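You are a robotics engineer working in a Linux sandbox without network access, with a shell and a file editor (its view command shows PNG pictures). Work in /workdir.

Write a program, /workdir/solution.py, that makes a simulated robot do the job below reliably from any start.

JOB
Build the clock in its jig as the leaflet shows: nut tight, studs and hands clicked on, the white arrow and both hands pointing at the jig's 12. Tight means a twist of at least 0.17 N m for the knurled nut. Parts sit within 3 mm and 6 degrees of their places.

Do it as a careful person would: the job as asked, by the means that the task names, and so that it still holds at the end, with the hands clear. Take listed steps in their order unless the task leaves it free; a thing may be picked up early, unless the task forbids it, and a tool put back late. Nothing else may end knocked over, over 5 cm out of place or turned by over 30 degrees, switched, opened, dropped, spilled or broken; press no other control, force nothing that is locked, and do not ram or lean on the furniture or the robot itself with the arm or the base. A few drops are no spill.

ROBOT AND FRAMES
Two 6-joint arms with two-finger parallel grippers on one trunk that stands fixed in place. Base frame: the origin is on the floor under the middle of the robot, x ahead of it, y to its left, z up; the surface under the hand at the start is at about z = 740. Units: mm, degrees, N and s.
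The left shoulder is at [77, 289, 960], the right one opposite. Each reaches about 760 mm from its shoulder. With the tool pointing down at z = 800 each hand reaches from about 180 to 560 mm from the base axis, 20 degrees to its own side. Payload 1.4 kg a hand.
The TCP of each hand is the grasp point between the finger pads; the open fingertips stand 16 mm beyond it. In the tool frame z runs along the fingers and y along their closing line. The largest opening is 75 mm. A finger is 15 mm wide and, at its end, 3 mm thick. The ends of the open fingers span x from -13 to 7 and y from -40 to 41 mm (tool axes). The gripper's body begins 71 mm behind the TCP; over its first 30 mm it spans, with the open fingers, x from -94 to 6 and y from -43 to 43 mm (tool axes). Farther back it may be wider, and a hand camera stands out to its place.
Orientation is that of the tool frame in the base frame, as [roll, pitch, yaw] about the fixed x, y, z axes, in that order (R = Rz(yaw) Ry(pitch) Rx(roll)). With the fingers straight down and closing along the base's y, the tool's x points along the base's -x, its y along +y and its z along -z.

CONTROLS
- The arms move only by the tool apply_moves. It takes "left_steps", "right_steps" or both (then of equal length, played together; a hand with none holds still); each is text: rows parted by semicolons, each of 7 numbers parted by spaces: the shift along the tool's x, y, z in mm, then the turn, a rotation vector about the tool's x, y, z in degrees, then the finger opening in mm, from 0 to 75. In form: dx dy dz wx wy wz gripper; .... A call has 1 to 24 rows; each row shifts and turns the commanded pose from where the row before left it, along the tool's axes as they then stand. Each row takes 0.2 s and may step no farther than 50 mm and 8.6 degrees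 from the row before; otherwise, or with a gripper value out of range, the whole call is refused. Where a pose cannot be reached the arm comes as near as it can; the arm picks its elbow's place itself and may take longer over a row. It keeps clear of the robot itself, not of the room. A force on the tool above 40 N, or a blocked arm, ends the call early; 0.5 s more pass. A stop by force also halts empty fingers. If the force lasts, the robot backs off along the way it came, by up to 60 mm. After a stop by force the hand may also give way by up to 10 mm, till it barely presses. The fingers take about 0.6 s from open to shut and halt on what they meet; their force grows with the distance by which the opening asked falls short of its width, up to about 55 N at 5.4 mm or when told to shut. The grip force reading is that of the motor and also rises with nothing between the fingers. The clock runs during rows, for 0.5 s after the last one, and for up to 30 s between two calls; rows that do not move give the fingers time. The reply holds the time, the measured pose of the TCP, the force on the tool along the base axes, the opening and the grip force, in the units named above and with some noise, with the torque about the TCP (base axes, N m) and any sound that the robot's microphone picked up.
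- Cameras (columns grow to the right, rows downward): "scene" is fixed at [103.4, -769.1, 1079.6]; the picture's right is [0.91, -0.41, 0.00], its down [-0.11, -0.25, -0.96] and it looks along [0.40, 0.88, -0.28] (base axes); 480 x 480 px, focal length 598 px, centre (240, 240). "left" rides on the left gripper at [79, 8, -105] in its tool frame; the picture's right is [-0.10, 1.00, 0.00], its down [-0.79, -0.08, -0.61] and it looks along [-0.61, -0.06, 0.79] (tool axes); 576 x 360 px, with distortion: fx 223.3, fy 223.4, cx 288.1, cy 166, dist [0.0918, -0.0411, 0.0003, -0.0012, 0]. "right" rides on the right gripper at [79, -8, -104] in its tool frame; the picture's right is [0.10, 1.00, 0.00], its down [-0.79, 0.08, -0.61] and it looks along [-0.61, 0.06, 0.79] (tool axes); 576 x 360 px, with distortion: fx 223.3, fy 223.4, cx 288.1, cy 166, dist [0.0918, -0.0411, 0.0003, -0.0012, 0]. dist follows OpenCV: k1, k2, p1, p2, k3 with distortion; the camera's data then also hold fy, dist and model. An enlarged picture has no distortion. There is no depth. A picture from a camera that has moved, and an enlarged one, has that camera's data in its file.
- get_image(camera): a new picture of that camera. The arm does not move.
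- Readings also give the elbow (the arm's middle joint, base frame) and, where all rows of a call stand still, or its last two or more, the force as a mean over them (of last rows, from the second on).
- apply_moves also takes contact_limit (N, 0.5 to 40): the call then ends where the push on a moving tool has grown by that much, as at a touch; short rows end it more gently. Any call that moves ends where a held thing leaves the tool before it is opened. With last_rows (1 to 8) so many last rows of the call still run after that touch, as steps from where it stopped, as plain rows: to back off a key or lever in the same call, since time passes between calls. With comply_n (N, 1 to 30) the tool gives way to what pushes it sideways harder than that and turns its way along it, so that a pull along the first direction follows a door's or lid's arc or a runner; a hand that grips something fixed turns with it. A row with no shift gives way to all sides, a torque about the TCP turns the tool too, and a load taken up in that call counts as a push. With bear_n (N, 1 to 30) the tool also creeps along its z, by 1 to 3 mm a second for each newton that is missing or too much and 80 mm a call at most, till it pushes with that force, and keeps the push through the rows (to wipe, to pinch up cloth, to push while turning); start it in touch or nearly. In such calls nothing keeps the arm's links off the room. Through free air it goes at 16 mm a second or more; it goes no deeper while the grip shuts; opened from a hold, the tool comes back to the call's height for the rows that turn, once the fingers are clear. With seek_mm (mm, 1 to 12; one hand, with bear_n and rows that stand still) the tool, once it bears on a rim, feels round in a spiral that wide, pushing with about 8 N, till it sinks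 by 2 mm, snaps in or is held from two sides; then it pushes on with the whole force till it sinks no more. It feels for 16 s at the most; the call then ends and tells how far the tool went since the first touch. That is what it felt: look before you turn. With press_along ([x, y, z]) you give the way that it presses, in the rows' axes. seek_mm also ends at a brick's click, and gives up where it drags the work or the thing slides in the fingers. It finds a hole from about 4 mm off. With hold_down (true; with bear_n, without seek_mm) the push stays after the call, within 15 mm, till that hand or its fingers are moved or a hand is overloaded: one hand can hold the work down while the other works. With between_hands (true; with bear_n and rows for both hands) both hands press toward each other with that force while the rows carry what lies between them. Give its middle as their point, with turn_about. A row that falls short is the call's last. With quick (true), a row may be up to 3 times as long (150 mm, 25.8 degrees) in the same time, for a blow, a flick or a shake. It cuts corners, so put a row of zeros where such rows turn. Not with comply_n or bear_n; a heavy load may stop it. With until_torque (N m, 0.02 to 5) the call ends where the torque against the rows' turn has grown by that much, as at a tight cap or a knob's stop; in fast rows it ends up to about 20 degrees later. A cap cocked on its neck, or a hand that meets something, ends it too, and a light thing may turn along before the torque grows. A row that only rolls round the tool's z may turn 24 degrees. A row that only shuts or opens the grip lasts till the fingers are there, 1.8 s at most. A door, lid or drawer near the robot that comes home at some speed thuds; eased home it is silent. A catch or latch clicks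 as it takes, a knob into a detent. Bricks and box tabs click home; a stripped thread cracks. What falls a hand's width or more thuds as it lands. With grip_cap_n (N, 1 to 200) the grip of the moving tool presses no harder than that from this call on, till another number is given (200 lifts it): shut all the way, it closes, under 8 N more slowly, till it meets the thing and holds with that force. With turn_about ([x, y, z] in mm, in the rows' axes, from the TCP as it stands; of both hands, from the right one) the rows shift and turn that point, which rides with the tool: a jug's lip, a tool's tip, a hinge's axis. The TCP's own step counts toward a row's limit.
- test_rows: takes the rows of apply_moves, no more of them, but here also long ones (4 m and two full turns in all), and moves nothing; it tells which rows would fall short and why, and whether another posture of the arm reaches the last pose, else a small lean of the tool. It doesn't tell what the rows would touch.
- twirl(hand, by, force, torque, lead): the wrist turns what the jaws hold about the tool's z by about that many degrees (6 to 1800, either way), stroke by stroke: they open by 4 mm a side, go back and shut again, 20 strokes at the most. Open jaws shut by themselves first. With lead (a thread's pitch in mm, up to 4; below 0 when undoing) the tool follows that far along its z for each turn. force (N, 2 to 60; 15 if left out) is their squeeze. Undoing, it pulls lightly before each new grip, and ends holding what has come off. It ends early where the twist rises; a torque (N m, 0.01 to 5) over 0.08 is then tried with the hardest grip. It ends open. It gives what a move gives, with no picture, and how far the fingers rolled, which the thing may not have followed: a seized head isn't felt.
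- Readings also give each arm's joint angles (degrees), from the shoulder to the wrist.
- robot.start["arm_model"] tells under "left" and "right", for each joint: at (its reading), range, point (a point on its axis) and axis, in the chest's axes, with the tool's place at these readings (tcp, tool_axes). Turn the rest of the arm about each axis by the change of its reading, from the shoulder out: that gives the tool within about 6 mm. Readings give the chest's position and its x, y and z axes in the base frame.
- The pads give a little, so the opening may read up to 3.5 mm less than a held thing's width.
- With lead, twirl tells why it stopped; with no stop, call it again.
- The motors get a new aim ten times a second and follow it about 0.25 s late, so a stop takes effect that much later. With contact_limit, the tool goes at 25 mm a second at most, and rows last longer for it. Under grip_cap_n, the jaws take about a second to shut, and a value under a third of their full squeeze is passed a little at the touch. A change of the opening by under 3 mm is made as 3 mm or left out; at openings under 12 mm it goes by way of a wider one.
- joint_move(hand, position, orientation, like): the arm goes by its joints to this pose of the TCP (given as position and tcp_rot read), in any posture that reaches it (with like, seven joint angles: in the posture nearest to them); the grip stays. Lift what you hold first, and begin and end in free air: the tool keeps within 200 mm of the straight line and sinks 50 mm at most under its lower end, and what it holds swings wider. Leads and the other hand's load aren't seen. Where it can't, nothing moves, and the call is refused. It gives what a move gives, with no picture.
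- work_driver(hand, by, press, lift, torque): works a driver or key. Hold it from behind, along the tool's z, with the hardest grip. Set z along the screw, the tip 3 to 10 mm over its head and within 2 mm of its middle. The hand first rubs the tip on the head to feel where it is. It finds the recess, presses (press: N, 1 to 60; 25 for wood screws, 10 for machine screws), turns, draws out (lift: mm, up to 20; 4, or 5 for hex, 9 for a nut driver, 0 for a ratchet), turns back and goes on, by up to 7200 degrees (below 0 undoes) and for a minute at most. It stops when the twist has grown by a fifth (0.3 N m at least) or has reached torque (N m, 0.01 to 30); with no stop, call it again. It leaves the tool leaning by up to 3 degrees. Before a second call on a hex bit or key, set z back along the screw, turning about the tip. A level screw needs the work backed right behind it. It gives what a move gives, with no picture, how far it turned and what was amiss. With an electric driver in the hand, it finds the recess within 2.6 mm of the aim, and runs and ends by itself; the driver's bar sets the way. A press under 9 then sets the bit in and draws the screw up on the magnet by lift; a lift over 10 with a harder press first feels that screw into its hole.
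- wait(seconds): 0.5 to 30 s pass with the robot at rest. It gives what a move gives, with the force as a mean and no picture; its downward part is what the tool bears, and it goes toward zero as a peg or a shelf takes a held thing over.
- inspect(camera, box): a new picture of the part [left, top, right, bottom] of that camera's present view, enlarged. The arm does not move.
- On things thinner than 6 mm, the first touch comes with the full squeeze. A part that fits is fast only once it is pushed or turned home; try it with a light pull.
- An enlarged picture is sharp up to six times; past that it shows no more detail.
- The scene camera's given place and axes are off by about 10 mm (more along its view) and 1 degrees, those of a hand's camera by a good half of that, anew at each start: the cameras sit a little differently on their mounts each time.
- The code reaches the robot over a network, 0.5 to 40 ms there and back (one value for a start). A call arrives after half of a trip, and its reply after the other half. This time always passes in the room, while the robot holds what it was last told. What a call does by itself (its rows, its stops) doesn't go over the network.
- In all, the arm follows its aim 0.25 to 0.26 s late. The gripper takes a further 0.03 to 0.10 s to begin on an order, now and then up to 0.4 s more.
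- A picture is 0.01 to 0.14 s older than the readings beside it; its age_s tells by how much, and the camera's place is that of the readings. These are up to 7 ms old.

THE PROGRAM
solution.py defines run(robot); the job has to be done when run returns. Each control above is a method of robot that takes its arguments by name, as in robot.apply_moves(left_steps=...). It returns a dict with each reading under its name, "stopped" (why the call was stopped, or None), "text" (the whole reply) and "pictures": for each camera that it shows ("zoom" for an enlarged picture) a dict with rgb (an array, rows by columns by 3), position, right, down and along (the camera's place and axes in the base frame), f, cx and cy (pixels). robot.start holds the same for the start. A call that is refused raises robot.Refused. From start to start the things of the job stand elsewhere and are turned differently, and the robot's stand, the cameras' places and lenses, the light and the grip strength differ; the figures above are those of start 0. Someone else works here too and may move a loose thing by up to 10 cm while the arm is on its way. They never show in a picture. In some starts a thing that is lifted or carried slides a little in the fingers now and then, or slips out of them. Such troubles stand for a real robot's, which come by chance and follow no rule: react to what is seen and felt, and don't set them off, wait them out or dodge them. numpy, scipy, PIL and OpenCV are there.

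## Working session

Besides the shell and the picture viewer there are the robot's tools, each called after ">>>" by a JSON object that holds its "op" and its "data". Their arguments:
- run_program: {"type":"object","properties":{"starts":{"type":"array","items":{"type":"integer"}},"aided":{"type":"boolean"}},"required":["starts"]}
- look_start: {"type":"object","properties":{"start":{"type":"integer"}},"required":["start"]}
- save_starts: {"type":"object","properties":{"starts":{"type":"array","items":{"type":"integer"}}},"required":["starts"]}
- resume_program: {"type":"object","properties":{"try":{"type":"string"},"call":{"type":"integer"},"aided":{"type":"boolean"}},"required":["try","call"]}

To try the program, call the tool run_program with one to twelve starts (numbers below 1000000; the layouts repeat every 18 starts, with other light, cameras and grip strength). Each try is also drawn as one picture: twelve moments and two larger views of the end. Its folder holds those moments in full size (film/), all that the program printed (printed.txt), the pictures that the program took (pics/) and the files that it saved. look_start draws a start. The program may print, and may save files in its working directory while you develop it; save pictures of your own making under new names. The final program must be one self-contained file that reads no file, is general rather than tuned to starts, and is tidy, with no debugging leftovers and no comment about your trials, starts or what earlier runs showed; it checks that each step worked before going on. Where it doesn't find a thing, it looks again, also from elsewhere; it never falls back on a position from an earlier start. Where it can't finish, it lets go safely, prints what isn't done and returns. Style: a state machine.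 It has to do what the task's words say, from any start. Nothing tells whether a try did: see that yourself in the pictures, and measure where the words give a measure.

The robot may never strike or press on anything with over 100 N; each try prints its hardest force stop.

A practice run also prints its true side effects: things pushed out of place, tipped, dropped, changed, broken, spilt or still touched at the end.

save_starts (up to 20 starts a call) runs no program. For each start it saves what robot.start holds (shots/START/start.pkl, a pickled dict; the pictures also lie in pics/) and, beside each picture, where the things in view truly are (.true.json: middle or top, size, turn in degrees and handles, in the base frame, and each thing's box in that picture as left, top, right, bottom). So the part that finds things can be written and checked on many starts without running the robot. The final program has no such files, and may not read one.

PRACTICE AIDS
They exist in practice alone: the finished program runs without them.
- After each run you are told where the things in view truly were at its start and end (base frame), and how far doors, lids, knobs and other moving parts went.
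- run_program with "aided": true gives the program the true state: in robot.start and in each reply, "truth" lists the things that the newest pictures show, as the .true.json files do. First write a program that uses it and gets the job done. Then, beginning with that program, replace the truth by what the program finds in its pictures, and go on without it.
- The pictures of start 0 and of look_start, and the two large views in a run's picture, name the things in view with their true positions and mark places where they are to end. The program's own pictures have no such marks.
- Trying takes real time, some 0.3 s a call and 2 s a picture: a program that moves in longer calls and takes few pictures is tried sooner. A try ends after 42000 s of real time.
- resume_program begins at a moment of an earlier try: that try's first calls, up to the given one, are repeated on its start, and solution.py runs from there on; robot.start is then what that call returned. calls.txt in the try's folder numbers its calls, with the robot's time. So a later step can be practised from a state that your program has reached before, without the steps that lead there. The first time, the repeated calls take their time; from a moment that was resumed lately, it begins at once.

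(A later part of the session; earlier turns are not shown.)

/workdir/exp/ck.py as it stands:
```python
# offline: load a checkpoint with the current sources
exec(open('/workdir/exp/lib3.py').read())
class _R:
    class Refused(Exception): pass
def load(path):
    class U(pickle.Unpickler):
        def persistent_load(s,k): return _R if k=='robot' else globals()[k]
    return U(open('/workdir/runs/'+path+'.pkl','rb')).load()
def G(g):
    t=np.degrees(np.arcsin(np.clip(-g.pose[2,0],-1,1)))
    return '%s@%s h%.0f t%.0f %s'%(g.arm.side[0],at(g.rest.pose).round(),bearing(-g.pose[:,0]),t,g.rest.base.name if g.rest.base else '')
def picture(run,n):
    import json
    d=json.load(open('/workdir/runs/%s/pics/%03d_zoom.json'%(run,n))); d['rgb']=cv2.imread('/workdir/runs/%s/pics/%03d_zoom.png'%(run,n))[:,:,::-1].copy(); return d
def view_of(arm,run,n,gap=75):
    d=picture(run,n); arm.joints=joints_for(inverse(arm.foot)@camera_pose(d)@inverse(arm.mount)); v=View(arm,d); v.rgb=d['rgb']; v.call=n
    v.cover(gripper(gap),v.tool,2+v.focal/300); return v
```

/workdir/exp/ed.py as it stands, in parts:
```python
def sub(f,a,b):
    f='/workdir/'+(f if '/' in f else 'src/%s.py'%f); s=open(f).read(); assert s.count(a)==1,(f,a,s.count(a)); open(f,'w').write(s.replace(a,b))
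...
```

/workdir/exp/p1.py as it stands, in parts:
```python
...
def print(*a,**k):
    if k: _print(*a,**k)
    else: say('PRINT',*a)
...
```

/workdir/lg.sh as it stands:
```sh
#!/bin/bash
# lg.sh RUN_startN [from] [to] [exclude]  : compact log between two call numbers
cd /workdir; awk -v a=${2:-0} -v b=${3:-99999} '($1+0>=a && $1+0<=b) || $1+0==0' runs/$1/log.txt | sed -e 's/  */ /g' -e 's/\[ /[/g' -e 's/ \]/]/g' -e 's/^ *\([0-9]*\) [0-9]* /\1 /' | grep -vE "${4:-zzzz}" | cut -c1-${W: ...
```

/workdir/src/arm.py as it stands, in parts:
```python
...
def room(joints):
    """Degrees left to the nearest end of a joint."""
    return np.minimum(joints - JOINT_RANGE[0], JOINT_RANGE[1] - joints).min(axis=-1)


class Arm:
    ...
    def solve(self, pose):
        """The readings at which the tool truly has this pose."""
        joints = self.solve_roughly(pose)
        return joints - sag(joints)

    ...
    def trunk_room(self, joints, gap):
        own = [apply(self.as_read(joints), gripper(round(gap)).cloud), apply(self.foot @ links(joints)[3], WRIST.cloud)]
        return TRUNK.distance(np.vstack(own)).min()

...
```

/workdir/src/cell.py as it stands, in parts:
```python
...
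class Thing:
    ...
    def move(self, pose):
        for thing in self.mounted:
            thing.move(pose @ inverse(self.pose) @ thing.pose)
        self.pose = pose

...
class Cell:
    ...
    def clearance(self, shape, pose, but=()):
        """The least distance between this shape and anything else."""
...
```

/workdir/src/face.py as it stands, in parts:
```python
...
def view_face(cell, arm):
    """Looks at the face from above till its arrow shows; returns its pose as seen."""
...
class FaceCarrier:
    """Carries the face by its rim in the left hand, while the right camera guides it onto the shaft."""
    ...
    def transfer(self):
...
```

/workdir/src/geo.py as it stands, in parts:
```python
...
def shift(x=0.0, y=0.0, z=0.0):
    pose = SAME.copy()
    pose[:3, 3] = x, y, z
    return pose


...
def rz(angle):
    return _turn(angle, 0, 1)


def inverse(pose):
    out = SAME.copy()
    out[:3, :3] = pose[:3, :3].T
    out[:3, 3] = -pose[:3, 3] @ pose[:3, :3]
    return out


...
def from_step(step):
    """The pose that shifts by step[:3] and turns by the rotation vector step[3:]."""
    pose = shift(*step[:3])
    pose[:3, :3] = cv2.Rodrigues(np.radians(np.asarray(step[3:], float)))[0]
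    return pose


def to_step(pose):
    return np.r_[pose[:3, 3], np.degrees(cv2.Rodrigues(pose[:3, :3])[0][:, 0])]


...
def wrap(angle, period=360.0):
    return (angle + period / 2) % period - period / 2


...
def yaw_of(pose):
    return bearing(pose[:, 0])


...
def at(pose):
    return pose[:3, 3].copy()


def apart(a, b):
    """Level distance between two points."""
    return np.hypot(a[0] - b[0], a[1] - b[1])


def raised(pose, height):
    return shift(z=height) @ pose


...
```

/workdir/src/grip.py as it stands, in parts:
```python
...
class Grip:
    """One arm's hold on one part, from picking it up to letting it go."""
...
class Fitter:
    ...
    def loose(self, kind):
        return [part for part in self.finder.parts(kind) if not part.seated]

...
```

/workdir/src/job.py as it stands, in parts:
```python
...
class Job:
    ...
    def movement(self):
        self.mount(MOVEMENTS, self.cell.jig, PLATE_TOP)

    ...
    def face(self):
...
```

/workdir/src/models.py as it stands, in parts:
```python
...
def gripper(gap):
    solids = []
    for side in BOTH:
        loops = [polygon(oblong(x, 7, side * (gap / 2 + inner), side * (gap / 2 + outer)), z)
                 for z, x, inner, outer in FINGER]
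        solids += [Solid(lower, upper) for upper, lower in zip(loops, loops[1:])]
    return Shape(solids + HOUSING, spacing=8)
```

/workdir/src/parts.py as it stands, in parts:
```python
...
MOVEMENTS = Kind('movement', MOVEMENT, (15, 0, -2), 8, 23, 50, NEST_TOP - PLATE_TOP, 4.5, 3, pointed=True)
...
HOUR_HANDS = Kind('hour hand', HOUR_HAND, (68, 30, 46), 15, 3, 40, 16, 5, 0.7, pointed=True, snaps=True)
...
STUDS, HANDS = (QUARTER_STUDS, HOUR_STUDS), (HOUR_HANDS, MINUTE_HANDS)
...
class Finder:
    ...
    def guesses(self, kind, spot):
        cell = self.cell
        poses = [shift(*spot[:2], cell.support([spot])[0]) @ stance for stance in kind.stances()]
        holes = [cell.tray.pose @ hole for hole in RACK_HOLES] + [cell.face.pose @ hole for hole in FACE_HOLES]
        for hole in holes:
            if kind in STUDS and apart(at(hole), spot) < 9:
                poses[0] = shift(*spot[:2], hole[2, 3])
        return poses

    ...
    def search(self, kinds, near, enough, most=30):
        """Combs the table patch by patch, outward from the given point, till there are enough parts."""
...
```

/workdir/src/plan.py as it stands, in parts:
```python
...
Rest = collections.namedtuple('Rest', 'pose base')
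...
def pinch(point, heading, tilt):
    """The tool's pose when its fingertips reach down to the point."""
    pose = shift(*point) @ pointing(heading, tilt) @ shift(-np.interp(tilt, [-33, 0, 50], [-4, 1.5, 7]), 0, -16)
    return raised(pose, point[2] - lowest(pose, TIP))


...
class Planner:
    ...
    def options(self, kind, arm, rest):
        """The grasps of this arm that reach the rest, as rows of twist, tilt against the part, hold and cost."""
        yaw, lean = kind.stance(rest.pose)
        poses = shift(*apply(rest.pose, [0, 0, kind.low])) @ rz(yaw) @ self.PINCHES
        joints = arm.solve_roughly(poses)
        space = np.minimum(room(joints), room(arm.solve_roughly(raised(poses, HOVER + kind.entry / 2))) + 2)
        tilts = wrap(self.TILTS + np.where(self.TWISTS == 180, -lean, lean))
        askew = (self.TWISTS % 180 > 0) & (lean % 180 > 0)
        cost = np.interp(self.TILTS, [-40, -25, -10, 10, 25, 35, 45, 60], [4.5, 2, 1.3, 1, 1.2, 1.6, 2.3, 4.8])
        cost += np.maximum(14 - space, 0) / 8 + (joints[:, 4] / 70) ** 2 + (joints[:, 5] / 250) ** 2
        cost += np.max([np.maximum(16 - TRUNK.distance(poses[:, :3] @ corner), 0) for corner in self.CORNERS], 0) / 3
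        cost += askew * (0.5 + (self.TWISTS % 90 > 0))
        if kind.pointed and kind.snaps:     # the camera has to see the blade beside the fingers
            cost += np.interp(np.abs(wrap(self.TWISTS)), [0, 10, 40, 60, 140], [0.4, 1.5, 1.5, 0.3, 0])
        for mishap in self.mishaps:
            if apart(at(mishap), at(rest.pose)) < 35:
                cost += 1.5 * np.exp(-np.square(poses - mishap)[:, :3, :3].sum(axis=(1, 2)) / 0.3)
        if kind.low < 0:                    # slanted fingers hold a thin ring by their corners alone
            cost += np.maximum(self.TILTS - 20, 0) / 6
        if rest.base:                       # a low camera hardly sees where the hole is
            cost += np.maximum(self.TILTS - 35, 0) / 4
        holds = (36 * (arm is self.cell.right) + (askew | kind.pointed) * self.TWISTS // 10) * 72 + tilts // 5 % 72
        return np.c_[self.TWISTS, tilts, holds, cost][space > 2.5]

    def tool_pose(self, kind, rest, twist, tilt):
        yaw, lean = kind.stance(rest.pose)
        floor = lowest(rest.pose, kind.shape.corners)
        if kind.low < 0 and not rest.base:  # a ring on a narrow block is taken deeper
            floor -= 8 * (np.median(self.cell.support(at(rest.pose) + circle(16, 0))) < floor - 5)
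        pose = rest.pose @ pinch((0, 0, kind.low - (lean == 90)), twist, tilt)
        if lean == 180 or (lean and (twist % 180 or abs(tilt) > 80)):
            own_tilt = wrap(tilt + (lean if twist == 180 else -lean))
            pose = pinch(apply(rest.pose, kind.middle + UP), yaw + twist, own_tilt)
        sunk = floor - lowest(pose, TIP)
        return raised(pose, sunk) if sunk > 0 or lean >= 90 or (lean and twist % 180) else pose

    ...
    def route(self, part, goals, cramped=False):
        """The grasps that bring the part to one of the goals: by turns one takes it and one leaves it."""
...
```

```bash
cd /workdir && cat src/arm.py
```

```text
# ---------------------------------------------------------------- arms

JOINT_RANGE = np.array([[-140, -80, 30, -86, -86, -116], [140, 112, 170, 86, 86, 116]], float)
SPARE = np.array([1.5, 1.5, 6, 1.5, 1.5, 1.5])               # beyond that range, for corrections
STIFFNESS = np.radians([80, 80, 80, 15, 10, 10])            # N m for each degree off the aim
FRICTION = np.array([0.3, 1.1, 0.8, 0.75, 0.5, 0.5])        # degrees by which a joint trails its aim
DITHER = np.array([0.9, 2.4, 2.2, 2.6, 2.0, 1.8])           # a swing that frees each joint
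FLEX = np.array([0, 0.04, 0.08, 0.3, 0.6, 0])               # degrees of sag for each N m
PLAY = np.array([0, 0, 0, 0.12, 0.07, 0])
STRIDE = np.array([6, 6, 6, 6, 6, 7.5])                     # degrees in a row, on the way
TUCKED = np.array([12, 92, 70, 0])                          # the middle joints of an arm that is drawn in
SHOULDER = np.eye(6)[1]
TOOL = shift(44, 0, 166.3)
# How far a reading may be off: joint offsets, the camera's mount, the shift and lean of the foot.
ERROR_SPREAD = np.array([1, 1, 1, 3, 3, 3, 5, 5, 5, 0.6, 0.6, 0.6, 8, 8, 8, 0.6, 1])


def links(joints):
    """The frames of the six joints and of the tool, from the arm's foot."""
    a, b, c, d, e, f = joints
    steps = [rz(a), shift(20) @ ry(b), shift(z=264) @ ry(c), shift(-60, 0, 245) @ ry(d),
             shift(z=74) @ rx(e), rz(f), TOOL]
    return np.array(list(itertools.accumulate(steps, np.matmul)))


def joint_axes(frames):
    return frames[range(6), :3, [2, 1, 1, 1, 0, 2]]


def joints_for(tools, least_elbow=15):
    """The joints that bring the tool to each of these poses, or as near as the stretched arm gets."""
    x, y, z = np.moveaxis(tools[..., :3, 3] - tools[..., :3, :3] @ at(TOOL), -1, 0)
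    swing = np.arctan2(y, x)
    first, second, third = np.moveaxis(tools[..., :3, :3], (-2, -1), (0, 1))
    out, across = np.cos(swing) * first + np.sin(swing) * second, np.cos(swing) * second - np.sin(swing) * first
    pitch = np.arctan2(out[2], third[2]) % (2 * np.pi)
    flange = np.cos(pitch) * out - np.sin(pitch) * third
    ahead, above = np.hypot(x, y) - 20 - 74 * np.sin(pitch), z - 74 * np.cos(pitch)
    upper, fore, crook = 264, np.hypot(60, 245), np.arctan2(60, 245)
    bend = np.arccos(np.clip((ahead ** 2 + above ** 2 - upper ** 2 - fore ** 2) / (2 * upper * fore), -1, 1))
    bend = np.maximum(bend, np.radians(least_elbow) - crook)
    shoulder = np.arctan2(ahead, above) - np.arctan2(fore * np.sin(bend), upper + fore * np.cos(bend))
    return np.degrees(np.stack([swing, shoulder, bend + crook, pitch - shoulder - bend - crook,
                                -np.arcsin(np.clip(across[2], -1, 1)), np.arctan2(-flange[1], flange[0])], axis=-1))


def sag(joints):
    """How far the arm's own weight bends each joint beyond its motor."""
    frames = links(joints)
    places = frames[:, :3, 3]
    masses = np.array([0, 1.4, 1.0, 0.45, 1.1, 0])[:, None]
    middles = (places[:-1] + places[1:]) / 2
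    middles[3:5] = places[3:5] + [[50], [70]] * frames[3:5, :3, 2]
    beyond = np.cumsum(np.c_[masses * middles, masses][::-1], axis=0)[::-1]
    levers, axes = beyond[:, :3] - beyond[:, 3:] * places[:6], joint_axes(frames)
    torques = 9.81e-3 * (levers[:, 0] * axes[:, 1] - levers[:, 1] * axes[:, 0])
    return FLEX * torques + PLAY * np.tanh(torques / 0.05)


def room(joints):
    """Degrees left to the nearest end of a joint."""
    return np.minimum(joints - JOINT_RANGE[0], JOINT_RANGE[1] - joints).min(axis=-1)


class Arm:
    """One arm: its readings, the aim of its motors, and the errors found in its readings."""

    def __init__(self, robot, side):
        self.robot, self.side = robot, side
        self.outward = 1 if side == 'left' else -1
        self.foot = shift(60, 300 * self.outward, 960)
        self.errors, self.load, self.snaps = np.zeros(len(ERROR_SPREAD)), None, 0
        self.take(robot.start)
        self.aim, self.opening, self.bias, self.gain = self.joints, OPEN, np.zeros(6), 0.7
        self.lens = robot.start['pictures'][side]
        self.mount = inverse(self.as_read(self.joints)) @ camera_pose(self.lens)
        self.offsets = 0.01 * np.eye(6, 7)

    def take(self, reply):
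        pose = shift(*reply[self.side + '_position'])
        pose[:3, :3] = Rotation.from_euler('xyz', reply[self.side + '_tcp_rot'], degrees=True).as_matrix()
        self.joints = joints_for(inverse(self.foot) @ pose)
        self.gap = reply[self.side + '_finger_gap']
        self.force = np.array(reply.get(self.side + '_mean force', reply[self.side + '_wrist_force']))
        self.torque = np.array(reply[self.side + '_wrist_torque'])
        self.listen(reply)

    def heed(self, picture):
        """Takes the pose from a picture, less its steady offset against the readings (by least squares)."""
        tool = camera_pose(picture) @ inverse(self.mount)
        terms = np.c_[tool[:3, :3], np.eye(3)]
        self.offsets += terms.T @ np.c_[terms, at(self.as_read(self.joints)) - at(tool)]
        offset = terms @ np.linalg.solve(self.offsets[:, :6], self.offsets[:, 6])
        self.joints = joints_for(inverse(self.foot) @ shift(*offset) @ tool)

    def listen(self, reply):
        """Counts the parts that are heard to snap in, less those that pop out again."""
        self.snaps += reply.get('text', '').count('snap') - reply.get('text', '').count('pop')
        return reply

    def as_read(self, joints):
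        return self.foot @ links(joints)[-1]

    def true_foot(self):
        return self.foot @ from_step([*self.errors[12:], 0])

    def true_mount(self):
        return self.mount @ from_step(self.errors[6:12])

    def pose(self, joints=None):
        """Where the tool truly is at these readings."""
        joints = self.joints if joints is None else joints
        return self.true_foot() @ links(joints + self.errors[:6] + sag(joints))[-1]

    def camera(self, joints=None):
        return self.pose(joints) @ self.true_mount()

    def solve_roughly(self, poses):
        elbow = JOINT_RANGE[0, 2] - SPARE[2] + self.errors[2]
        return joints_for(inverse(self.true_foot()) @ poses, elbow) - self.errors[:6]

    def solve(self, pose):
        """The readings at which the tool truly has this pose."""
        joints = self.solve_roughly(pose)
        return joints - sag(joints)

    def look(self, point=None, width=None, masked=True):
        """A picture of about that many mm round the point; without a point, the whole view."""
        size = np.array(self.lens['rgb'].shape[1::-1], float)
        middle = half = size / 2
        if point is not None:
            local = apply(inverse(self.camera()), point)
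            flat = local[:2] / max(local[2], 10)
            square = min(flat @ flat, 1.5)
            flat *= 1 + self.lens['dist'][0] * square + self.lens['dist'][1] * square ** 2
            half = size / 2 * np.clip(self.lens['f'] * width / max(local[2], 10) / size[1], 1 / 6, 1)
            middle = np.clip(self.lens['f'] * flat + [self.lens['cx'], self.lens['cy']], half, size - half)
        box = [round(float(edge)) for edge in (*(middle - half), *(middle + half))]
        picture = self.listen(self.robot.inspect(camera=self.side, box=box))['pictures']['zoom']
        self.heed(picture)
        view = View(self, picture)
        if masked:
            view.cover(gripper(round(self.gap)), view.tool, 2 + view.focal / 300)
        return view

    def rows(self, path):
        """The rows that take the aim through these joints."""
        rows, start = [], self.aim
        for end in path:
            for count in itertools.count(1 + int(np.abs(end - start).max() / 8)):
                poses = [self.as_read(joints) for joints in np.linspace(start, end, count + 1)]
                steps = np.array([to_step(inverse(a) @ b) for a, b in zip(poses, poses[1:])])
                if (np.linalg.norm(steps.reshape(-1, 2, 3), axis=2) < [40, 8]).all():
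                    break
            rows += [' '.join(f'{value:.4f}' for value in (*step, self.opening)) for step in steps]
            start = end
        return rows

    def trunk_room(self, joints, gap):
        own = [apply(self.as_read(joints), gripper(round(gap)).cloud), apply(self.foot @ links(joints)[3], WRIST.cloud)]
        return TRUNK.distance(np.vstack(own)).min()

    def off_trunk(self, joints):
        """These joints, or else near ones that the robot does not refuse for coming too close to its trunk."""
        room_at = functools.partial(self.trunk_room, gap=max(self.gap, self.opening))
        for _ in range(10):
            if room_at(joints) > 5.5:
                break
            tool = links(joints)[-1]
            joints = max(joints_for(shift(2) @ tool), joints_for(raised(tool, 2)), key=room_at)
        return joints

    def send(self, path, **options):
        path = np.clip([self.off_trunk(joints) for joints in path], JOINT_RANGE[0] - SPARE, JOINT_RANGE[1] + SPARE)
        rows = self.rows(path)
        for first in range(0, len(rows), 24):
            steps = {self.side + '_steps': '; '.join(rows[first:first + 24])}
            reply = self.robot.apply_moves(**steps, **options)
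            self.take(reply)
            if reply['stopped'] or 'out of reach' in reply['text']:
                self.anchor()
                raise Trouble(f"the {self.side} arm was stopped: {reply['stopped'] or 'out of reach'}")
        self.aim = np.array(path[-1])

    def anchor(self):
        """Sets the aim of the motors to where the arm is, so that it is known again."""
        self.aim = self.joints
        pose = self.as_read(self.aim)
        angles = Rotation.from_matrix(pose[:3, :3]).as_euler('xyz', degrees=True)
        try:
            self.take(self.robot.joint_move(hand=self.side, position=at(pose).tolist(), orientation=angles.tolist()))
        except self.robot.Refused:
            pass

    def jacobian(self, joints):
        """The shift of the fingertips for each degree of each joint."""
        frames = links(joints + self.errors[:6])
        return np.radians(np.cross(joint_axes(frames), apply(frames[-1], [0, 0, 16]) - frames[:6, :3, 3]))

    def lean(self, joints, force):
        """How far the aim must lie beyond the joints for the fingertips to push with this force."""
        return np.degrees(self.jacobian(joints)) @ force / 1000 / STIFFNESS

    def swing(self, joints):
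        """A swing of all joints beyond their friction that hardly moves the fingertips."""
        signs = np.array([(1, *rest) for rest in itertools.product(BOTH, repeat=5)])
        shifts = signs * (DITHER - FRICTION) @ self.jacobian(joints)
        return DITHER * signs[np.linalg.norm(shifts, axis=1).argmin()]

    def set_opening(self, opening, **options):
        self.opening = float(np.clip(opening, 0, OPEN))
        self.send([self.aim] * 3, **options)

    def relax(self):
        """Stops pushing."""
        self.send([self.joints + self.bias])

    def way(self, pose, floor, tuck):
        """A path to the pose that keeps the gripper above the floor and draws the arm in by a share."""
        goal = self.solve(pose)
        path = []
        for share in np.linspace(0, 1, 2 + int(np.abs((goal - self.aim) / STRIDE).max() + 6 * tuck)):
            joints = self.aim + share * (goal - self.aim)
            joints[1:5] += tuck * np.sin(np.pi * share) * (TUCKED - joints[1:5])
            between = self.pose(joints)
            short = floor - lowest(between, gripper(OPEN).corners)
            path.append(self.solve(raised(between, short)) if short > 0 else joints)
        return path + [goal]

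    def travel(self, path):
        self.send(path + path[-1:])
        self.anchor()
        self.bias, self.gain = np.zeros(6), 0.7

    def glide(self, pose, step=10):
        """Goes along a straight line, by that many mm a row."""
        start = self.pose(self.aim - self.bias)
        whole = to_step(inverse(start) @ pose)
        shares = np.linspace(0, 1, 2 + int(np.linalg.norm(whole) / step))[1:]
        self.send([self.solve(start @ from_step(share * whole)) + self.bias for share in shares])

    def learn(self, pose):
        """Takes a share of this miss into the bias; the share shrinks as the misses average out."""
        miss = self.solve(pose) - self.joints
        self.bias = self.bias + self.gain * miss / max(1, np.abs(miss).max() / 2.5)
        self.gain = max(0.3, self.gain / (1 + self.gain))

    def settle(self, pose, force=(0, 0, 0), swings=9):
        """Goes straight to a near pose in fading swings, which leave each joint amid its friction."""
        start, goal = self.aim, self.solve(pose) + self.bias
        swing = self.swing(goal)
        goal = goal + self.lean(goal, force)
        lead = int(np.linalg.norm(to_step(inverse(self.as_read(start)) @ self.as_read(goal))) / 6)
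        self.send([start + (goal - start) * min(1, (i + lead + 1) / (lead + 1))
                   + swing * (-1) ** i * min(1, 1 - i / swings) for i in range(-lead, swings + 1)])

    def reach(self, pose, level=1.0, upright=1.5, tries=4):
        """Settles at the pose till the readings agree with it within these distances."""
        bias = self.bias
        for _ in range(tries):
            self.settle(pose)
            self.learn(pose)
            miss = apply(self.pose(), TIP[0]) - apply(pose, TIP[0])
            if np.hypot(*miss[:2]) < level and abs(miss[2]) < upright:
                return
        if tries > 2 and np.linalg.norm(miss) > 4.5:    # not friction, but something in the way
            self.bias = bias
            self.settle(pose)

    def arc_over(self, pose, height):
        """The pose that high over this one from which the shoulder alone lowers the tool into it."""
        joints = self.solve(pose)
        return self.pose(joints + SHOULDER * height / self.jacobian(joints)[1, 2])

    def lower(self, height):
        """Sinks to that height, or onto what is in the way, while all joints but the shoulder stick."""
        turn = (height - self.pose()[2, 3]) / self.jacobian(self.joints)[1, 2]
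        turn += (self.joints + self.bias + FRICTION - self.aim)[1]
        self.send([self.aim + SHOULDER * part for part in np.linspace(0, turn, 2 + int(abs(turn) / 0.5))[1:]])

    def stir(self, pose, down, side, turns=3):
        """Pushes down at the pose while a fading push goes round and round it."""
        goal = self.solve(pose) + self.bias
        swing, count = self.swing(goal), 7 * turns
        self.send([goal + self.lean(goal, apply(rz(360 / 7 * i), [side * (1 - (i / count) ** 2), 0, -down]))
                   + 0.6 * swing * (-1) ** i * (i < count) for i in range(count + 1)])
```

```bash
cd /workdir && cat > exp/y1.py <<'E'
exec(open('/workdir/exp/ck.py').read())
job=load('065_start49/ck_1361'); cell=job.cell
part=job.fitter.loose(HOUR_HANDS)[0]
part.pose=shift(452.5,17.2,739.9)@rz(-120)
base=cell.face
place = rz(yaw_of(cell.jig.pose) - yaw_of(base.pose)) @ shift(z=19)
r=job.fitter.planner.route(part,[Rest(base.pose@place,base)])
print([G(g) for g in r])
grip=Grip(cell,part,r[0]); arm=grip.arm; arm.gap=13.7; arm.load=part
grip.held=from_step([0,0,0,1,-.1,5.8])@grip.planned; grip.held[:3,3]=at(grip.planned)+[2.8,-.1,-1.1]
swing = to_step(grip.planned @ inverse(grip.held)); print(swing)
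pose = r[1].pose @ from_step(swing)
for h in (2.5,28):
    j=arm.solve(raised(pose,h)); print(j,room(j),arm.trunk_room(j,13.7))
    for t in cell.things:
        if t is not part:
            c=cell.clearance(gripper(14),arm.pose(j),[x for x in cell.things if x is not t])
            if c<10: print(h,t.name,c,at(t.pose))
E
python3 exp/y1.py
```

```text
['l@[452.  17. 740.] h10 t10 ', 'l@[422. 182. 801.] h36 t10 face']
[-2.81  0.39  1.11 -1.    0.1  -5.8 ]
[-16.27  31.35 100.82  42.46  -9.03 -54.99] 43.542835237042645 141.23097233244619
2.5 movement -0.001287162622391591 [428.18 181.98 762.  ]
2.5 nut 5.146490024981654 [422.29 182.19 790.  ]
[-16.25  28.95  98.18  47.49  -9.03 -54.96] 38.51463172634371 141.41196137792247
```

```bash
cd /workdir && cat > exp/y2.py <<'E'
import glob,re,sys
for f in sorted(glob.glob('runs/0[56]*_start*/log.txt')):
    if int(f[5:8])<int(sys.argv[1]): continue
    L=open(f).read().split('\n'); yaw=None
    for i,l in enumerate(L):
        m=re.search(r'plan (?:True )?(hour|minute) hand \[.*?\] y(-?\d+)',l)
        if m: yaw=int(m.group(2))
        m=re.search(r'LEG (hour|minute) hand l\d+ (\w)@\[(.*?)\] h(-?\d+) t(-?\d+) .*> (\w)@\[(.*?)\] h(-?\d+) t(-?\d+) ?(\w*)',l)
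        if m:
            tw=(int(m.group(4))-yaw+180)%360-180; out=[]
            for k in L[i+1:]:
                if 'LEG' in k or 'STATE' in k: break
                h=re.search(r'held vs plan \[(.*?)\] \[(.*?)\]',k)
                if h and not out: out.append(' '.join(h.group(1).split())+' | '+' '.join(h.group(2).split()))
                if 'PRINT' in k: out.append(k.split('PRINT')[1][:50])
                if 'FELT' in k: out.append(k.split()[-1][0])
            print(f[5:-8].replace('_start','/'),l.split()[0],m.group(1)[0],m.group(2),'z'+m.group(3).split()[2],'tw',tw,'t',m.group(5),m.group(10),*out)
E
python3 exp/y2.py 62 | sort -k5,5 -k7,7n | awk '{$2=$2};1' | cut -c1-120
```

```text
065/45 1480 m l z739. tw -140 t 10 face 1.1 0.1 -0.4 | -0.9 0.2 -4.6 T
065/48 1587 m l z740. tw -140 t 10 face 1.5 -0. -0.5 | 0.1 1.1 0. T
062/9 1643 h l z740. tw -130 t 10 face 2.2 0.1 -0.8 | -1.4 -0.4 -7.3 T
062/9 1711 m l z740. tw -130 t 10 face 3. 0. 0. | -1. -0.4 -5.2 T
065/48 1566 m l z740. tw -130 t 10 face Trying again: the minute hand has moved.
064/36 1488 h l z740. tw -120 t 10 face 4.4 0.3 -1.7 | -0.1 -0.1 -0.3 T
064/36 1552 m l z740. tw -120 t 10 face 4.6 0.1 0. | -2.8 0. -16.1 T
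065/43 1726 h l z740. tw -120 t -0 face -2.6 0.1 1.1 | 0. -1.1 -3.3 T
065/53 1350 h l z740. tw -90 t 15 face 0.6 0.2 2.4 | 0.1 0.1 0.2 T
065/53 1414 m l z740. tw -90 t 15 face 1.2 0. 0.9 | 0.1 -0.4 0.1 T
065/43 1787 m l z740. tw -80 t 15 face -0.8 0.1 0.9 | -0.1 -0.9 -0.1 T
063/2 1603 m l z740. tw 0 t 30 face 0.9 -0.1 0.5 | 0.7 -0.4 1.1 T
065/41 1769 h l z740. tw 0 t 25 face -2. -0.2 0.1 | 0.3 -0.6 0.7 T
065/41 1830 m l z740. tw 0 t 25 face -1.4 -0. -0.4 | 0.1 -0.9 0. T
063/2 1536 h l z740. tw 1 t 30 face -1.7 -0.1 0.1 | -0.3 -0.6 -0.4 T
065/49 1510 h l z740. tw 90 t 10 face 4.9 -0.1 2.4 | 0. 0.9 0. T
065/49 1390 h l z740. tw 130 t 10 face 2.8 -0.1 -1.1 | 1. -0.1 5.8 Trying again: the hour hand has turned too far be HOU
064/39 1454 h l z740. tw 160 t 10 face -1. 0. -1.1 | -0.1 -0.7 -0.7 T
064/39 1513 m l z740. tw 160 t 10 face 1.6 -0. 0.5 | 0.1 0.7 0.5 T
065/48 1508 h l z741. tw -140 t 10 face 1.2 -0. -0.4 | -1.6 -0.5 -9.6 T
065/49 1597 m l z749. tw 60 t 10 face -2.4 0. 0.7 | -0.9 0. -4.7 T
065/49 1579 m l z749. tw 90 t 10 face Trying again: the minute hand has moved.
065/40 1398 h l z749. tw 140 t 10 face 1.2 -0.2 0.3 | 0.4 -0.2 2.7 T
065/40 1460 m l z749. tw 140 t 10 face 1.4 -0.2 0.4 | 0.2 0.7 0.4 T
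064/39 1488 m r z757. tw -100 t 10 -0.4 -0. 1.5 | 0.2 -1.5 0.7
065/51 1303 h l z757. tw -100 t 10 face -0.3 0. 2.1 | -0.1 0. 0.1 T
064/36 1530 m r z757. tw -90 t 10 0.7 0.1 1. | -0.1 1.1 0.1
064/39 1429 h r z757. tw -90 t 10 -1.4 0. 1.8 | 0.1 -0.8 0.1
065/48 1542 m r z757. tw -90 t 10 0.3 0.1 1.1 | 0.1 0.6 0.3
063/1 1560 h l z757. tw -80 t 20 face 1.8 0. 1.3 | 0.6 0.1 1.8 T
064/44 1213 h l z757. tw -80 t 20 face 6.2 -0.1 0.1 | 2.1 -1.1 6.5 T
064/44 1265 m l z757. tw -80 t 30 face Trying again: the minute hand has moved.
065/51 1335 m l z757. tw -80 t 20 face -2.6 -0.1 0.5 | -0.6 -0.1 -1.5 T
063/1 1598 m l z757. tw -60 t 25 face 0.5 0. 0.5 | 1.5 -0.6 3.3 T
064/44 1282 m l z757. tw -60 t 30 face -1.3 -0. 0.3 | 3.7 -1.1 6.6 T
065/42 1259 h l z757. tw -60 t 35 face Trying again: the hour hand has moved.
065/45 1409 h l z757. tw -60 t 35 face 0.3 0. 2.1 | -0.1 -0.7 -0.1 T
065/47 2138 h r z757. tw 70 t 25 face -1.5 0. 0.9 | -0.3 -0.7 -0.7 T
065/47 2170 m r z757. tw 70 t 25 face 0.3 0.1 0.4 | -1.8 -0.3 -3.8 F T
065/52 1855 m r z757. tw 90 t 30 face 0.8 0. 0.3 | 0.2 0.2 0.1 F F T
065/52 1823 h r z757. tw 100 t 25 face 0.6 -0. 1. | 0.3 0.5 0.3 T
063/2 1509 h r z757. tw 110 t 5 -1.1 -0.1 1.2 | 0.2 0.7 1.7
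063/2 1569 m r z757. tw 110 t 10 -1.3 0. 1.3 | 0.1 0.2 0.7
064/36 1464 h r z757. tw 110 t 10 -0.4 0.1 1.1 | 0.4 1.5 1.5
065/40 1435 m r z757. tw 110 t 10 -0.7 0. 1.4 | 0.3 0.3 1.2
065/41 1807 m r z757. tw 110 t 15 0.9 0. 1.8 | 0.2 0.6 0.7
065/43 1702 h r z757. tw 110 t 10 -0.3 -0. 1.6 | -0.1 0.2 -0.2
065/43 1761 m r z757. tw 110 t 10 -1.5 -0.1 2.1 | 0.1 -0.4 0.2
065/53 1388 m r z757. tw 110 t 10 -0.8 0.1 1.2 | 0. -0.9 -0.3
062/9 1612 h r z757. tw 120 t 10 -0.4 0.1 1.3 | 0.5 -0.2 2.6
062/9 1684 m r z757. tw 120 t 10 0. 0. -0.4 | 0. 0. 0.
065/40 1370 h r z757. tw 120 t 10 -0.6 -0.1 1. | 0.4 0.5 1.5
065/41 1732 h r z757. tw 120 t 10 3.3 -0.1 1.7 | 0.7 1.1 3.9
065/42 1280 h r z757. tw 120 t 10 Trying again: the hour hand has moved. HOUR_HAND: no loose hour hand is to be seen.
065/45 1449 m r z757. tw 120 t 10 4.2 -0. -1.4 | 1. -1. 5.1
065/48 1479 h r z757. tw 120 t 10 -0.3 -0. 0.8 | 0.4 -0.2 1.4
065/49 1366 h r z757. tw 120 t 10 -0.6 -0.1 1.4 | 0.1 1.4 0.6
065/49 1551 m r z757. tw 120 t 10 3.8 -0.1 -0.5 | 1.2 1.3 6.5
065/53 1327 h r z757. tw 120 t 10 -1.2 -0. 1.3 | 0.1 -0.9 0.1
```

```bash
cd /workdir && cat src/vision.py && cat exp/ed.py && grep -n "mounted" src/*.py | grep -v "^src/cell"
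```

```text
# ---------------------------------------------------------------- pictures

def camera_pose(picture):
    pose = shift(*picture['position'])
    axes = np.c_[picture['right'], picture['down'], picture['along']]
    pose[:3, :3] = Rotation.from_matrix(axes).as_matrix()
    return pose


class View:
    """An enlarged picture of a hand camera, with the place that it was taken from."""

    BINS = 8

    def __init__(self, arm, picture):
        self.arm, self.joints = arm, arm.joints
        self.eye, self.tool = arm.camera(), arm.pose()
        self.focal, self.centre = picture['f'], np.array([picture['cx'], picture['cy']]) - 0.5
        lab = cv2.cvtColor(picture['rgb'].astype(np.float32) / 255, cv2.COLOR_RGB2Lab)
        self.lab = cv2.GaussianBlur(lab, (0, 0), 0.9)
        self.size = np.array(lab.shape[1::-1])
        steps = self.lab[::4, 2::4] - self.lab[::4, :-2:4]
        self.grain = 1.0 + 1.5 * np.median(np.linalg.norm(steps, axis=2))
        self.clear = np.pad(np.ones(self.size[::-1] - 6, np.uint8), 3)
        self.screens = []       # solids, each with its pose, that may stand in front of what is sought

    def cover(self, shape, pose, margin):
        """Marks the pixels that this shape hides."""
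        for solid in shape.solids:
            corners = apply(pose, solid.corners)
            if self.depth(corners).min() > 15:
                cv2.fillConvexPoly(self.clear, self.hull(corners), 0)
                cv2.polylines(self.clear, [self.hull(corners)], True, 0, 2 * round(margin) + 1)

    def hull(self, points):
        return cv2.convexHull(self.project(points).round().astype(np.int32))

    def tint(self, points):
        """The middling colour between these points."""
        inside = cv2.fillConvexPoly(np.zeros_like(self.clear), self.hull(points), 1) & self.clear
        return np.median(self.lab[inside > 0], axis=0) if inside.any() else np.zeros(3)

    def depth(self, points):
        return (points - at(self.eye)) @ self.eye[:3, 2]

    def scale(self, point):
        """Pixels for each mm at this point."""
        return self.focal / max(self.depth(point), 10)

    def project(self, points):
        local = (points - at(self.eye)) @ self.eye[:3, :3]
        return local[..., :2] / np.maximum(local[..., 2:], 1) * self.focal + self.centre

    def ground(self, pixels, height):
        """Where the rays of these pixels meet the level plane at this height."""
        flat = (np.asarray(pixels, float) - self.centre) / self.focal
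        rays = flat @ self.eye[:3, :2].T + self.eye[:3, 2]
        return at(self.eye) + rays * (height - self.eye[2, 3]) / np.minimum(rays[..., 2:], -1e-3)

    def index(self, pixels):
        whole = np.clip(np.round(pixels), 0, self.size - 1).astype(int)
        return whole[..., 1], whole[..., 0]

    def shows(self, points):
        return self.clear[self.index(self.project(points))] > 0

    def contour(self, points, along):
        """The pixels of these edge points, the edges' normals in the picture, and their pixels for each mm."""
        pixels = self.project(points)
        runs = self.project(points + along) - pixels
        lengths = np.hypot(runs[..., 0], runs[..., 1]) + 1e-9
        return pixels, runs[..., ::-1] * [1, -1] / lengths[..., None], lengths

    def outline(self, shape, pose):
        points, along = shape.outline(apply(inverse(pose), at(self.eye)))
        points, along = apply(pose, points), along @ pose[:3, :3].T
        for solid, place in self.screens:
            shows = ~solid.hides(apply(inverse(place), points), apply(inverse(place), at(self.eye)), 0.6)
            points, along = points[shows], along[shows]
        return points, along

    def nearest_edges(self, pixels, normals, reach):
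        """How far along each normal the likeliest edge lies, and how plain it is (0 to 1)."""
        offsets = np.arange(-round(reach) - 1, round(reach) + 1.1, 0.5)
        spots = (pixels[:, None] + offsets[:, None] * normals[:, None]).astype(np.float32)
        colours = cv2.remap(self.lab, spots[..., 0], spots[..., 1], cv2.INTER_CUBIC,
                            borderMode=cv2.BORDER_REPLICATE)
        slope = np.linalg.norm(colours[:, 2:] - colours[:, :-2], axis=2)
        before, here, after, offsets = slope[:, :-2], slope[:, 1:-1], slope[:, 2:], offsets[2:-2]
        peaks = (here >= before) & (here > after) & (self.clear[self.index(spots[:, 2:-2])] > 0)
        merit = peaks * here / (here + 2 * self.grain) * np.exp(-(offsets / reach) ** 2)
        best = np.arange(len(pixels)), merit.argmax(axis=1)
        before, here, after = before[best], here[best], after[best]
        fine = 0.25 * np.clip((before - after) / (before - 2 * here + after - 1e-9), -1, 1)
        return offsets[best[1]] + fine, peaks[best] * here ** 2 / (here ** 2 + self.grain ** 2)

    def edge_maps(self, slack):
        """For each direction of the normal: how plain an edge lies within slack pixels."""
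        dx, dy = (cv2.Sobel(self.lab, -1, *order, scale=1 / 8) for order in ((1, 0), (0, 1)))
        xx, xy, yy = (np.einsum('ijk,ijk->ij', a, b) for a, b in ((dx, dx), (dx, dy), (dy, dy)))
        power = xx + yy + 1e-6
        plain = self.clear * power / (power + np.float32(1.5 * self.grain) ** 2)
        width = 2 * round(slack) + 1
        maps = []
        for angle in np.arange(self.BINS, dtype=np.float32) * np.pi / self.BINS:
            c, s = np.cos(angle), np.sin(angle)
            share = (c * c * xx + 2 * c * s * xy + s * s * yy) / power
            spread = cv2.dilate(plain * np.maximum(4 * share - 3, 0), np.ones((width, width)))
            maps.append(cv2.blur(spread, (width, width)))
        return np.where(self.clear > 0, maps, 0.3)

    def blobs(self, colour, radius):
        """The pixels of spots of about this radius that are nearer to the colour than their ground."""
        shrink = 6 / radius
        like = -np.linalg.norm((self.lab - np.float32(colour)) * np.float32([0.8, 1.3, 1.3]), axis=2)
        like = cv2.resize(like, None, fx=shrink, fy=shrink, interpolation=cv2.INTER_AREA)
        odd = cv2.morphologyEx(like, cv2.MORPH_TOPHAT, cv2.getStructuringElement(cv2.MORPH_ELLIPSE, (19, 19)))
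        odd = cv2.GaussianBlur(cv2.morphologyEx(odd, cv2.MORPH_OPEN, np.ones((3, 3))), (0, 0), 3)
        peaks = (odd >= cv2.dilate(odd, np.ones((9, 9)))) & (odd > 3.5)
        pixels = (np.argwhere(peaks)[np.argsort(-odd[peaks]), ::-1] + 0.5) / shrink
        return pixels[self.clear[self.index(pixels)] > 0]

    def whiteness(self, points):
        colours = self.lab[self.index(self.project(points))]
        return colours[:, 0] - np.hypot(colours[:, 1], colours[:, 2])

    def facing(self, pose, mark, period, inked, screen=None):
        """Turns the pose by whole periods till that share of the mark lies on white; also tells how clearly."""
        middle = mark.mean(axis=0)
        edge = np.vstack(np.linspace(mark, np.roll(mark, 1, axis=0), 20)) - middle
        inside = middle + np.vstack([share * edge for share in (0.25, 0.5, 0.75)])
        poses, contrasts = [pose @ rz(yaw) for yaw in range(0, 360, period)], []
        for turned in poses:
            light, ground = (self.whiteness(apply(turned, spots)) for spots in (inside, middle + edge + 4 * unit(edge)))
            shows = self.shows(apply(turned, inside))
            if screen:
                shows &= ~screen.hides(inside, apply(inverse(turned), at(self.eye)))
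            contrasts.append(np.quantile(light[shows], 1 - inked) - np.median(ground) if shows.mean() > 0.3 else 0)
        return poses[np.argmax(contrasts)], np.ptp(np.sort(contrasts)[-2:])


# score: how much of the outline lies on edges; weakest: the same for its worst sides; evidence: the
# length of outline that speaks for the pose, less that against it; seen: how much is in the picture.
Match = collections.namedtuple('Match', 'pose score weakest evidence seen information')
GLARE = 0.25                # a thing may look this much bigger or smaller without being nearer or farther


def scan(view, shape, guesses, radius, step, keep, slide):
    """Slides each guessed pose over a disc; returns the few that lie best on the picture's edges."""
    line = np.arange(-round(radius / step), round(radius / step) + 1) * step
    shifts = np.array([(x, y) for x in line for y in line if np.hypot(x, y) <= radius + step / 2])
    shifts = shifts @ slide[:3, :2].T
    maps = view.edge_maps(0.6 * step * view.scale(at(guesses[0])))
    found = []
    for pose in guesses:
        points, along = view.outline(shape, pose)
        if not len(points):
            continue
        some = np.linspace(0, len(points) - 1, min(len(points), 45 + round(shape.radius / 3))).astype(int)
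        pixels, normals, _ = view.contour(points[some] + shifts[:, None], along[some])
        bins = np.round(np.arctan2(normals[..., 1], normals[..., 0]) * view.BINS / np.pi).astype(int)
        scores = maps[(bins % view.BINS, *view.index(pixels))].mean(axis=1)
        for _ in range(keep):
            best = scores.argmax()
            found.append((scores[best], shift(*shifts[best]) @ pose))
            scores = scores * (np.linalg.norm(shifts - shifts[best], axis=1) > 2.5 * step)
    return [pose for _, pose in sorted(found, key=lambda entry: -entry[0])[:keep]]


def fit(view, shape, guess, spread, reaches=(10, 7, 5, 3, 2, 2), belief=None):
    """Draws the shape's outline onto the edges in the view, beginning at the guess.

    spread: how far the shape may lie from the guess, or else from the belief and along its axes.
    """
    frame = shift(*at(guess)) if belief is None else belief
    step = np.r_[apply(inverse(frame), at(guess)), 0, 0, 0]
    seat = inverse(frame @ from_step(step)) @ guess
    glare = np.r_[(at(guess) - at(view.eye)) @ frame[:3, :3], 0, 0, 0] * GLARE / shape.radius
    prior = np.linalg.inv(np.diag(np.square(spread)) + np.outer(glare, glare))
    outline, along = view.outline(shape, guess)
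    whole = len(shape.outline(apply(inverse(guess), at(view.eye)))[0]) if view.screens else len(outline)
    coarse = max(1, view.scale(at(guess)) / 5)
    for reach in coarse * np.array(reaches):
        pose = frame @ from_step(step) @ seat
        moved = pose @ inverse(guess)
        shown = view.shows(apply(moved, outline))
        if not shown.any():
            return Match(pose, 0, 0, 0, 0, np.zeros((6, 6)))
        points = apply(moved, outline[shown])
        pixels, normals, lengths = view.contour(points, along[shown] @ moved[:3, :3].T)
        offsets, plain = view.nearest_edges(pixels, normals, reach)
        inward = -((pixels - view.centre) * normals).sum(axis=1)
        rates = np.c_[view.focal * normals, inward] @ view.eye[:3, :3].T / view.depth(points)[:, None]
        turns = np.radians(np.cross(points - at(pose), rates))
        rates = np.c_[rates @ frame[:3, :3], turns @ frame[:3, :3]]
        weights = plain / (1 + (2.5 * offsets / reach) ** 2) ** 2 / (reach / coarse) ** 2
        information = rates.T @ (rates * weights[:, None])
        step += np.linalg.solve(information + prior, rates.T @ (offsets * weights) - prior @ step)
    lengths = lengths / view.scale(at(guess))
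    support = lengths * plain * np.exp(-(offsets / (1.5 * coarse)) ** 2)
    washed_out = view.lab[view.index(pixels)][:, 0] > 97
    lengths = np.where(washed_out, 0.5 * (lengths + support), lengths)
    sides = (bearing((pixels - pixels.mean(axis=0)).T) % 360 // 45).astype(int) % 8
    shares = (np.bincount(sides, support, 8) + 0.25) / (np.bincount(sides, lengths, 8) + 0.5)
    pose = frame @ from_step(np.square(spread) * (prior @ step)) @ seat
    return Match(pose, support.sum() / (lengths.sum() + 3), np.sort(shares)[:3].mean(),
                 support.sum() - 0.3 * lengths.sum(), shown.sum() / whole, information)


def best_of(matches):
    return max(matches, key=lambda match: match.score * min(1.0, 0.4 + match.seen))


def locate(view, shape, guesses, radius, spread, keep=3, slide=SAME, belief=None):
    """The best fit of the shape within that radius of any guess, in the x-y plane of slide."""
    starts = scan(view, shape, guesses, radius, max(0.7, radius / 22, shape.radius / 45), keep, slide)
    return best_of(fit(view, shape, start, spread, belief=belief) for start in starts + guesses[:1])
def sub(f,a,b):
    f='/workdir/'+(f if '/' in f else 'src/%s.py'%f); s=open(f).read(); assert s.count(a)==1,(f,a,s.count(a)); open(f,'w').write(s.replace(a,b))
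def between(f,a,z,b):
    f='/workdir/'+(f if '/' in f else 'src/%s.py'%f); s=open(f).read(); assert s.count(a)==1,(f,a,s.count(a)); i=s.index(a); j=s.index(z,i+len(a)) if z else len(s); open(f,'w').write(s[:i]+b+s[j:])
src/grip.py:147:        view = self.cell.look(self.arm, SPINDLE, guess, 0, self.cell.jig.mounted[0])
src/grip.py:303:            base.mounted.append(part)
src/job.py:87:        steps = {part: None for part in cell.face.mounted if part.kind.snaps}
src/job.py:100:            return sum(part.kind.snaps for part in face.mounted) > self.cell.snaps()
src/job.py:138:        cell.jig.mounted.append(cell.face)
```

```bash
cd /workdir && cat > /tmp/e1.py <<'E'
exec(open('/workdir/exp/ed.py').read())
sub('grip',"self.cell.jig.mounted[0]","self.cell.face.mounted[0]")
sub('job','''        cell = self.cell
        if apart(at(view_face(cell, cell.left)), at(cell.jig.pose)) > 8:
            FaceCarrier(cell, self.seated[MOVEMENTS]).transfer()''','''        cell, movement = self.cell, self.seated[MOVEMENTS]
        if apart(at(view_face(cell, cell.left)), at(cell.jig.pose)) > 8:
            FaceCarrier(cell, movement).transfer()''')
sub('job','''        cell.jig.mounted.append(cell.face)
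''','''        movement.move(shift(*(at(cell.face.pose) - at(movement.pose))[:2]) @ movement.pose)
        cell.jig.mounted, cell.face.mounted = [cell.face], [movement]
''')
sub('plan','''        if kind.pointed and kind.snaps:     # the camera has to see the blade beside the fingers
            cost += np.interp(np.abs(wrap(self.TWISTS)), [0, 10, 40, 60, 140], [0.4, 1.5, 1.5, 0.3, 0])''',
'''        if kind in HANDS:                   # a finger should neither hide the blade nor stand over it
            cost += np.interp(np.abs(wrap(self.TWISTS)), [0, 10, 50, 90, 120, 160], [0.1, 1.5, 1.5, 0.5, 0.9, 0])''')
sub('plan','''        pose = rest.pose @ pinch((0, 0, kind.low - (lean == 90)), twist, tilt)
''','''        over_blade = kind in HANDS and 30 < twist % 180 < 150
        pose = rest.pose @ pinch((0, 0, kind.low - (lean == 90) + 1.3 * over_blade), twist, tilt)
''')
E
python3 /tmp/e1.py; ./lg.sh 065_start42 1255 1300 | cut -c1-150 | grep -v opening; ls runs/065_start42/ck_12*; cat exp/lib3.py
```

```text
0 == checkpoint STATE SURVEY real 0 cpu 1
1256 == checkpoint STATE HOUR_HAND real 2445 cpu 120
1256 == checkpoint install hour hand real 2445 cpu 120
1256 plan hour hand [480.5 -169.1 756.9] y1 l0 l@[480. -169. 757.] h-59 t35 > l@[534. 144. 801.] h-62 t35 face
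1259 recognise hour hand True 0.86/0.83/1.00 [482.2 -168.3 756.9] y1 l0.0
1259 plan hour hand [482.2 -168.3 756.9] y1 l0 l@[482. -168. 757.] h-59 t35 > l@[534. 144. 801.] h-62 t35 face
1259 LEG hour hand l0 l@[482. -168. 757.] h-59 t35 > l@[534. 144. 801.] h-62 t35 face
1263 reach l [-0.6 3. -5.7] F [2.8 -2.9 -0.2] gap 28.9
1264 see look HOUR_HAND 0.78/1.00 [483. -168.3 757.8] yaw 1.1 lean 0.1
1270 reach l [0.1 0. 1.5] F [0.1 0.4 1.3] gap 28.9
1271 see look HOUR_HAND 0.29/0.96 [483.1 -166. 756.5] yaw 1.3 lean 0.0
1271 PRINT Trying again: the hour hand has moved.
1274 plan hour hand [483. -168.3 757.8] y1 l0 r@[483. -168. 758.] h121 t10 > r@[347. 56. 740.] h90 t10 > l@[347. 56. 740.] h-90 t10 > l@[534. 144. 801
1280 recognise hour hand True 0.88/0.85/1.00 [475.8 -158.2 757.] y0 l0.0
1280 plan hour hand [475.8 -158.2 757.] y0 l0 r@[476. -158. 757.] h120 t10 > r@[347. 56. 740.] h90 t10 > l@[347. 56. 740.] h-90 t10 > l@[534. 144. 801
1280 LEG hour hand l0 r@[476. -158. 757.] h120 t10 > r@[347. 56. 740.] h90 t10 
1284 reach r [-0.6 -0.3 -0.3] F [-2. 0.2 -0.8] gap 28.9
1285 see look HOUR_HAND 0.86/1.00 [477.7 -158.7 756.9] yaw 0.2 lean 0.0
1286 reach r [0.6 0.3 1.2] F [1.8 1.1 0.2] gap 28.9
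1287 see look HOUR_HAND 0.23/0.98 [481. -156.6 756.9] yaw -0.2 lean 0.0
1287 PRINT Trying again: the hour hand has moved.
1290 plan hour hand [477.7 -158.7 756.9] y0 l0 r@[478. -159. 757.] h70 t10 > r@[344. 45. 740.] h70 t10 > l@[344. 45. 740.] h-60 t10 > l@[534. 144. 801
1293 recognise hour hand False 0.46/0.32/1.00 [473.6 -150.8 756.6] y0 l0.0
1296 recognise hour hand False 0.48/0.33/1.00 [473.9 -147. 757.1] y-0 l0.0
runs/065_start42/ck_1256.pkl
import os,sys,pickle,glob,time
os.environ['OPENBLAS_NUM_THREADS']='1'
exec(''.join(open('/workdir/src/%s.py'%p).read() for p in open('/workdir/src/ORDER').read().split()))
np.set_printoptions(precision=2,suppress=True,linewidth=200)
class FakeArm:
    def __init__(s,d): s.d=d; s.joints=d['joints']; s.side=d['side']; s.gap=d['gap']
    def camera(s): return s.d['eye']
    def pose(s): return s.d['tool']
def unpack(d):
    rgb=cv2.imdecode(d['rgb'],1); v=View(FakeArm(d),dict(rgb=rgb,f=d['focal'],cx=d['centre'][0]+.5,cy=d['centre'][1]+.5)); v.clear=cv2.imdecode(d['clear'],0); v.rgb=rgb; v.call=d['call']; return v
def seen(run):
    out={}
    with open('/workdir/runs/%s/views.pkl'%run,'rb') as f:
        while True:
            try: who,n,pose,score,vs=pickle.load(f)
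            except EOFError: return out
            out[vs[0]['call']]=(who,n,pose,score,vs[0])
def draw(v,items,text=''):
    im=v.rgb[:,:,::-1].copy()
    for (sh,T),col in zip(items,itertools.cycle([(255,0,255),(0,0,255),(0,255,0)])):
        im[v.index(v.project(v.outline(sh,T)[0]))]=col
    cv2.putText(im,'%d %s'%(v.call,text),(4,350),0,.55,(0,0,255),1); return im
def crop(v,sh,T,text='',half=70,k=3):
    c=v.project(apply(T,sh.middle)); half=int(sh.radius*1.3*v.scale(at(T))); k=150/half
    M=np.array([[k,0,150-k*c[0]],[0,k,150-k*c[1]]]); im=cv2.warpAffine(v.rgb[:,:,::-1].copy(),M,(300,300),flags=cv2.INTER_CUBIC)
    for p in v.project(v.outline(sh,T)[0])@M[:,:2].T+M[:,2]: cv2.circle(im,tuple(int(x) for x in p.round()),1,(255,0,255),-1)
    cv2.putText(im,'%d %s'%(v.call,text),(4,292),0,.45,(0,0,255),1); return im
def sheet(ims,cols=5):
    ims=ims+[ims[0]*0]*(-len(ims)%cols); cv2.imwrite('/workdir/view/a.png',np.vstack([np.hstack(ims[i:i+cols]) for i in range(0,len(ims),cols)]))
def P(p): return '%s y%.0f l%.1f'%(at(p).round(1),yaw_of(p),lean_of(p))
```

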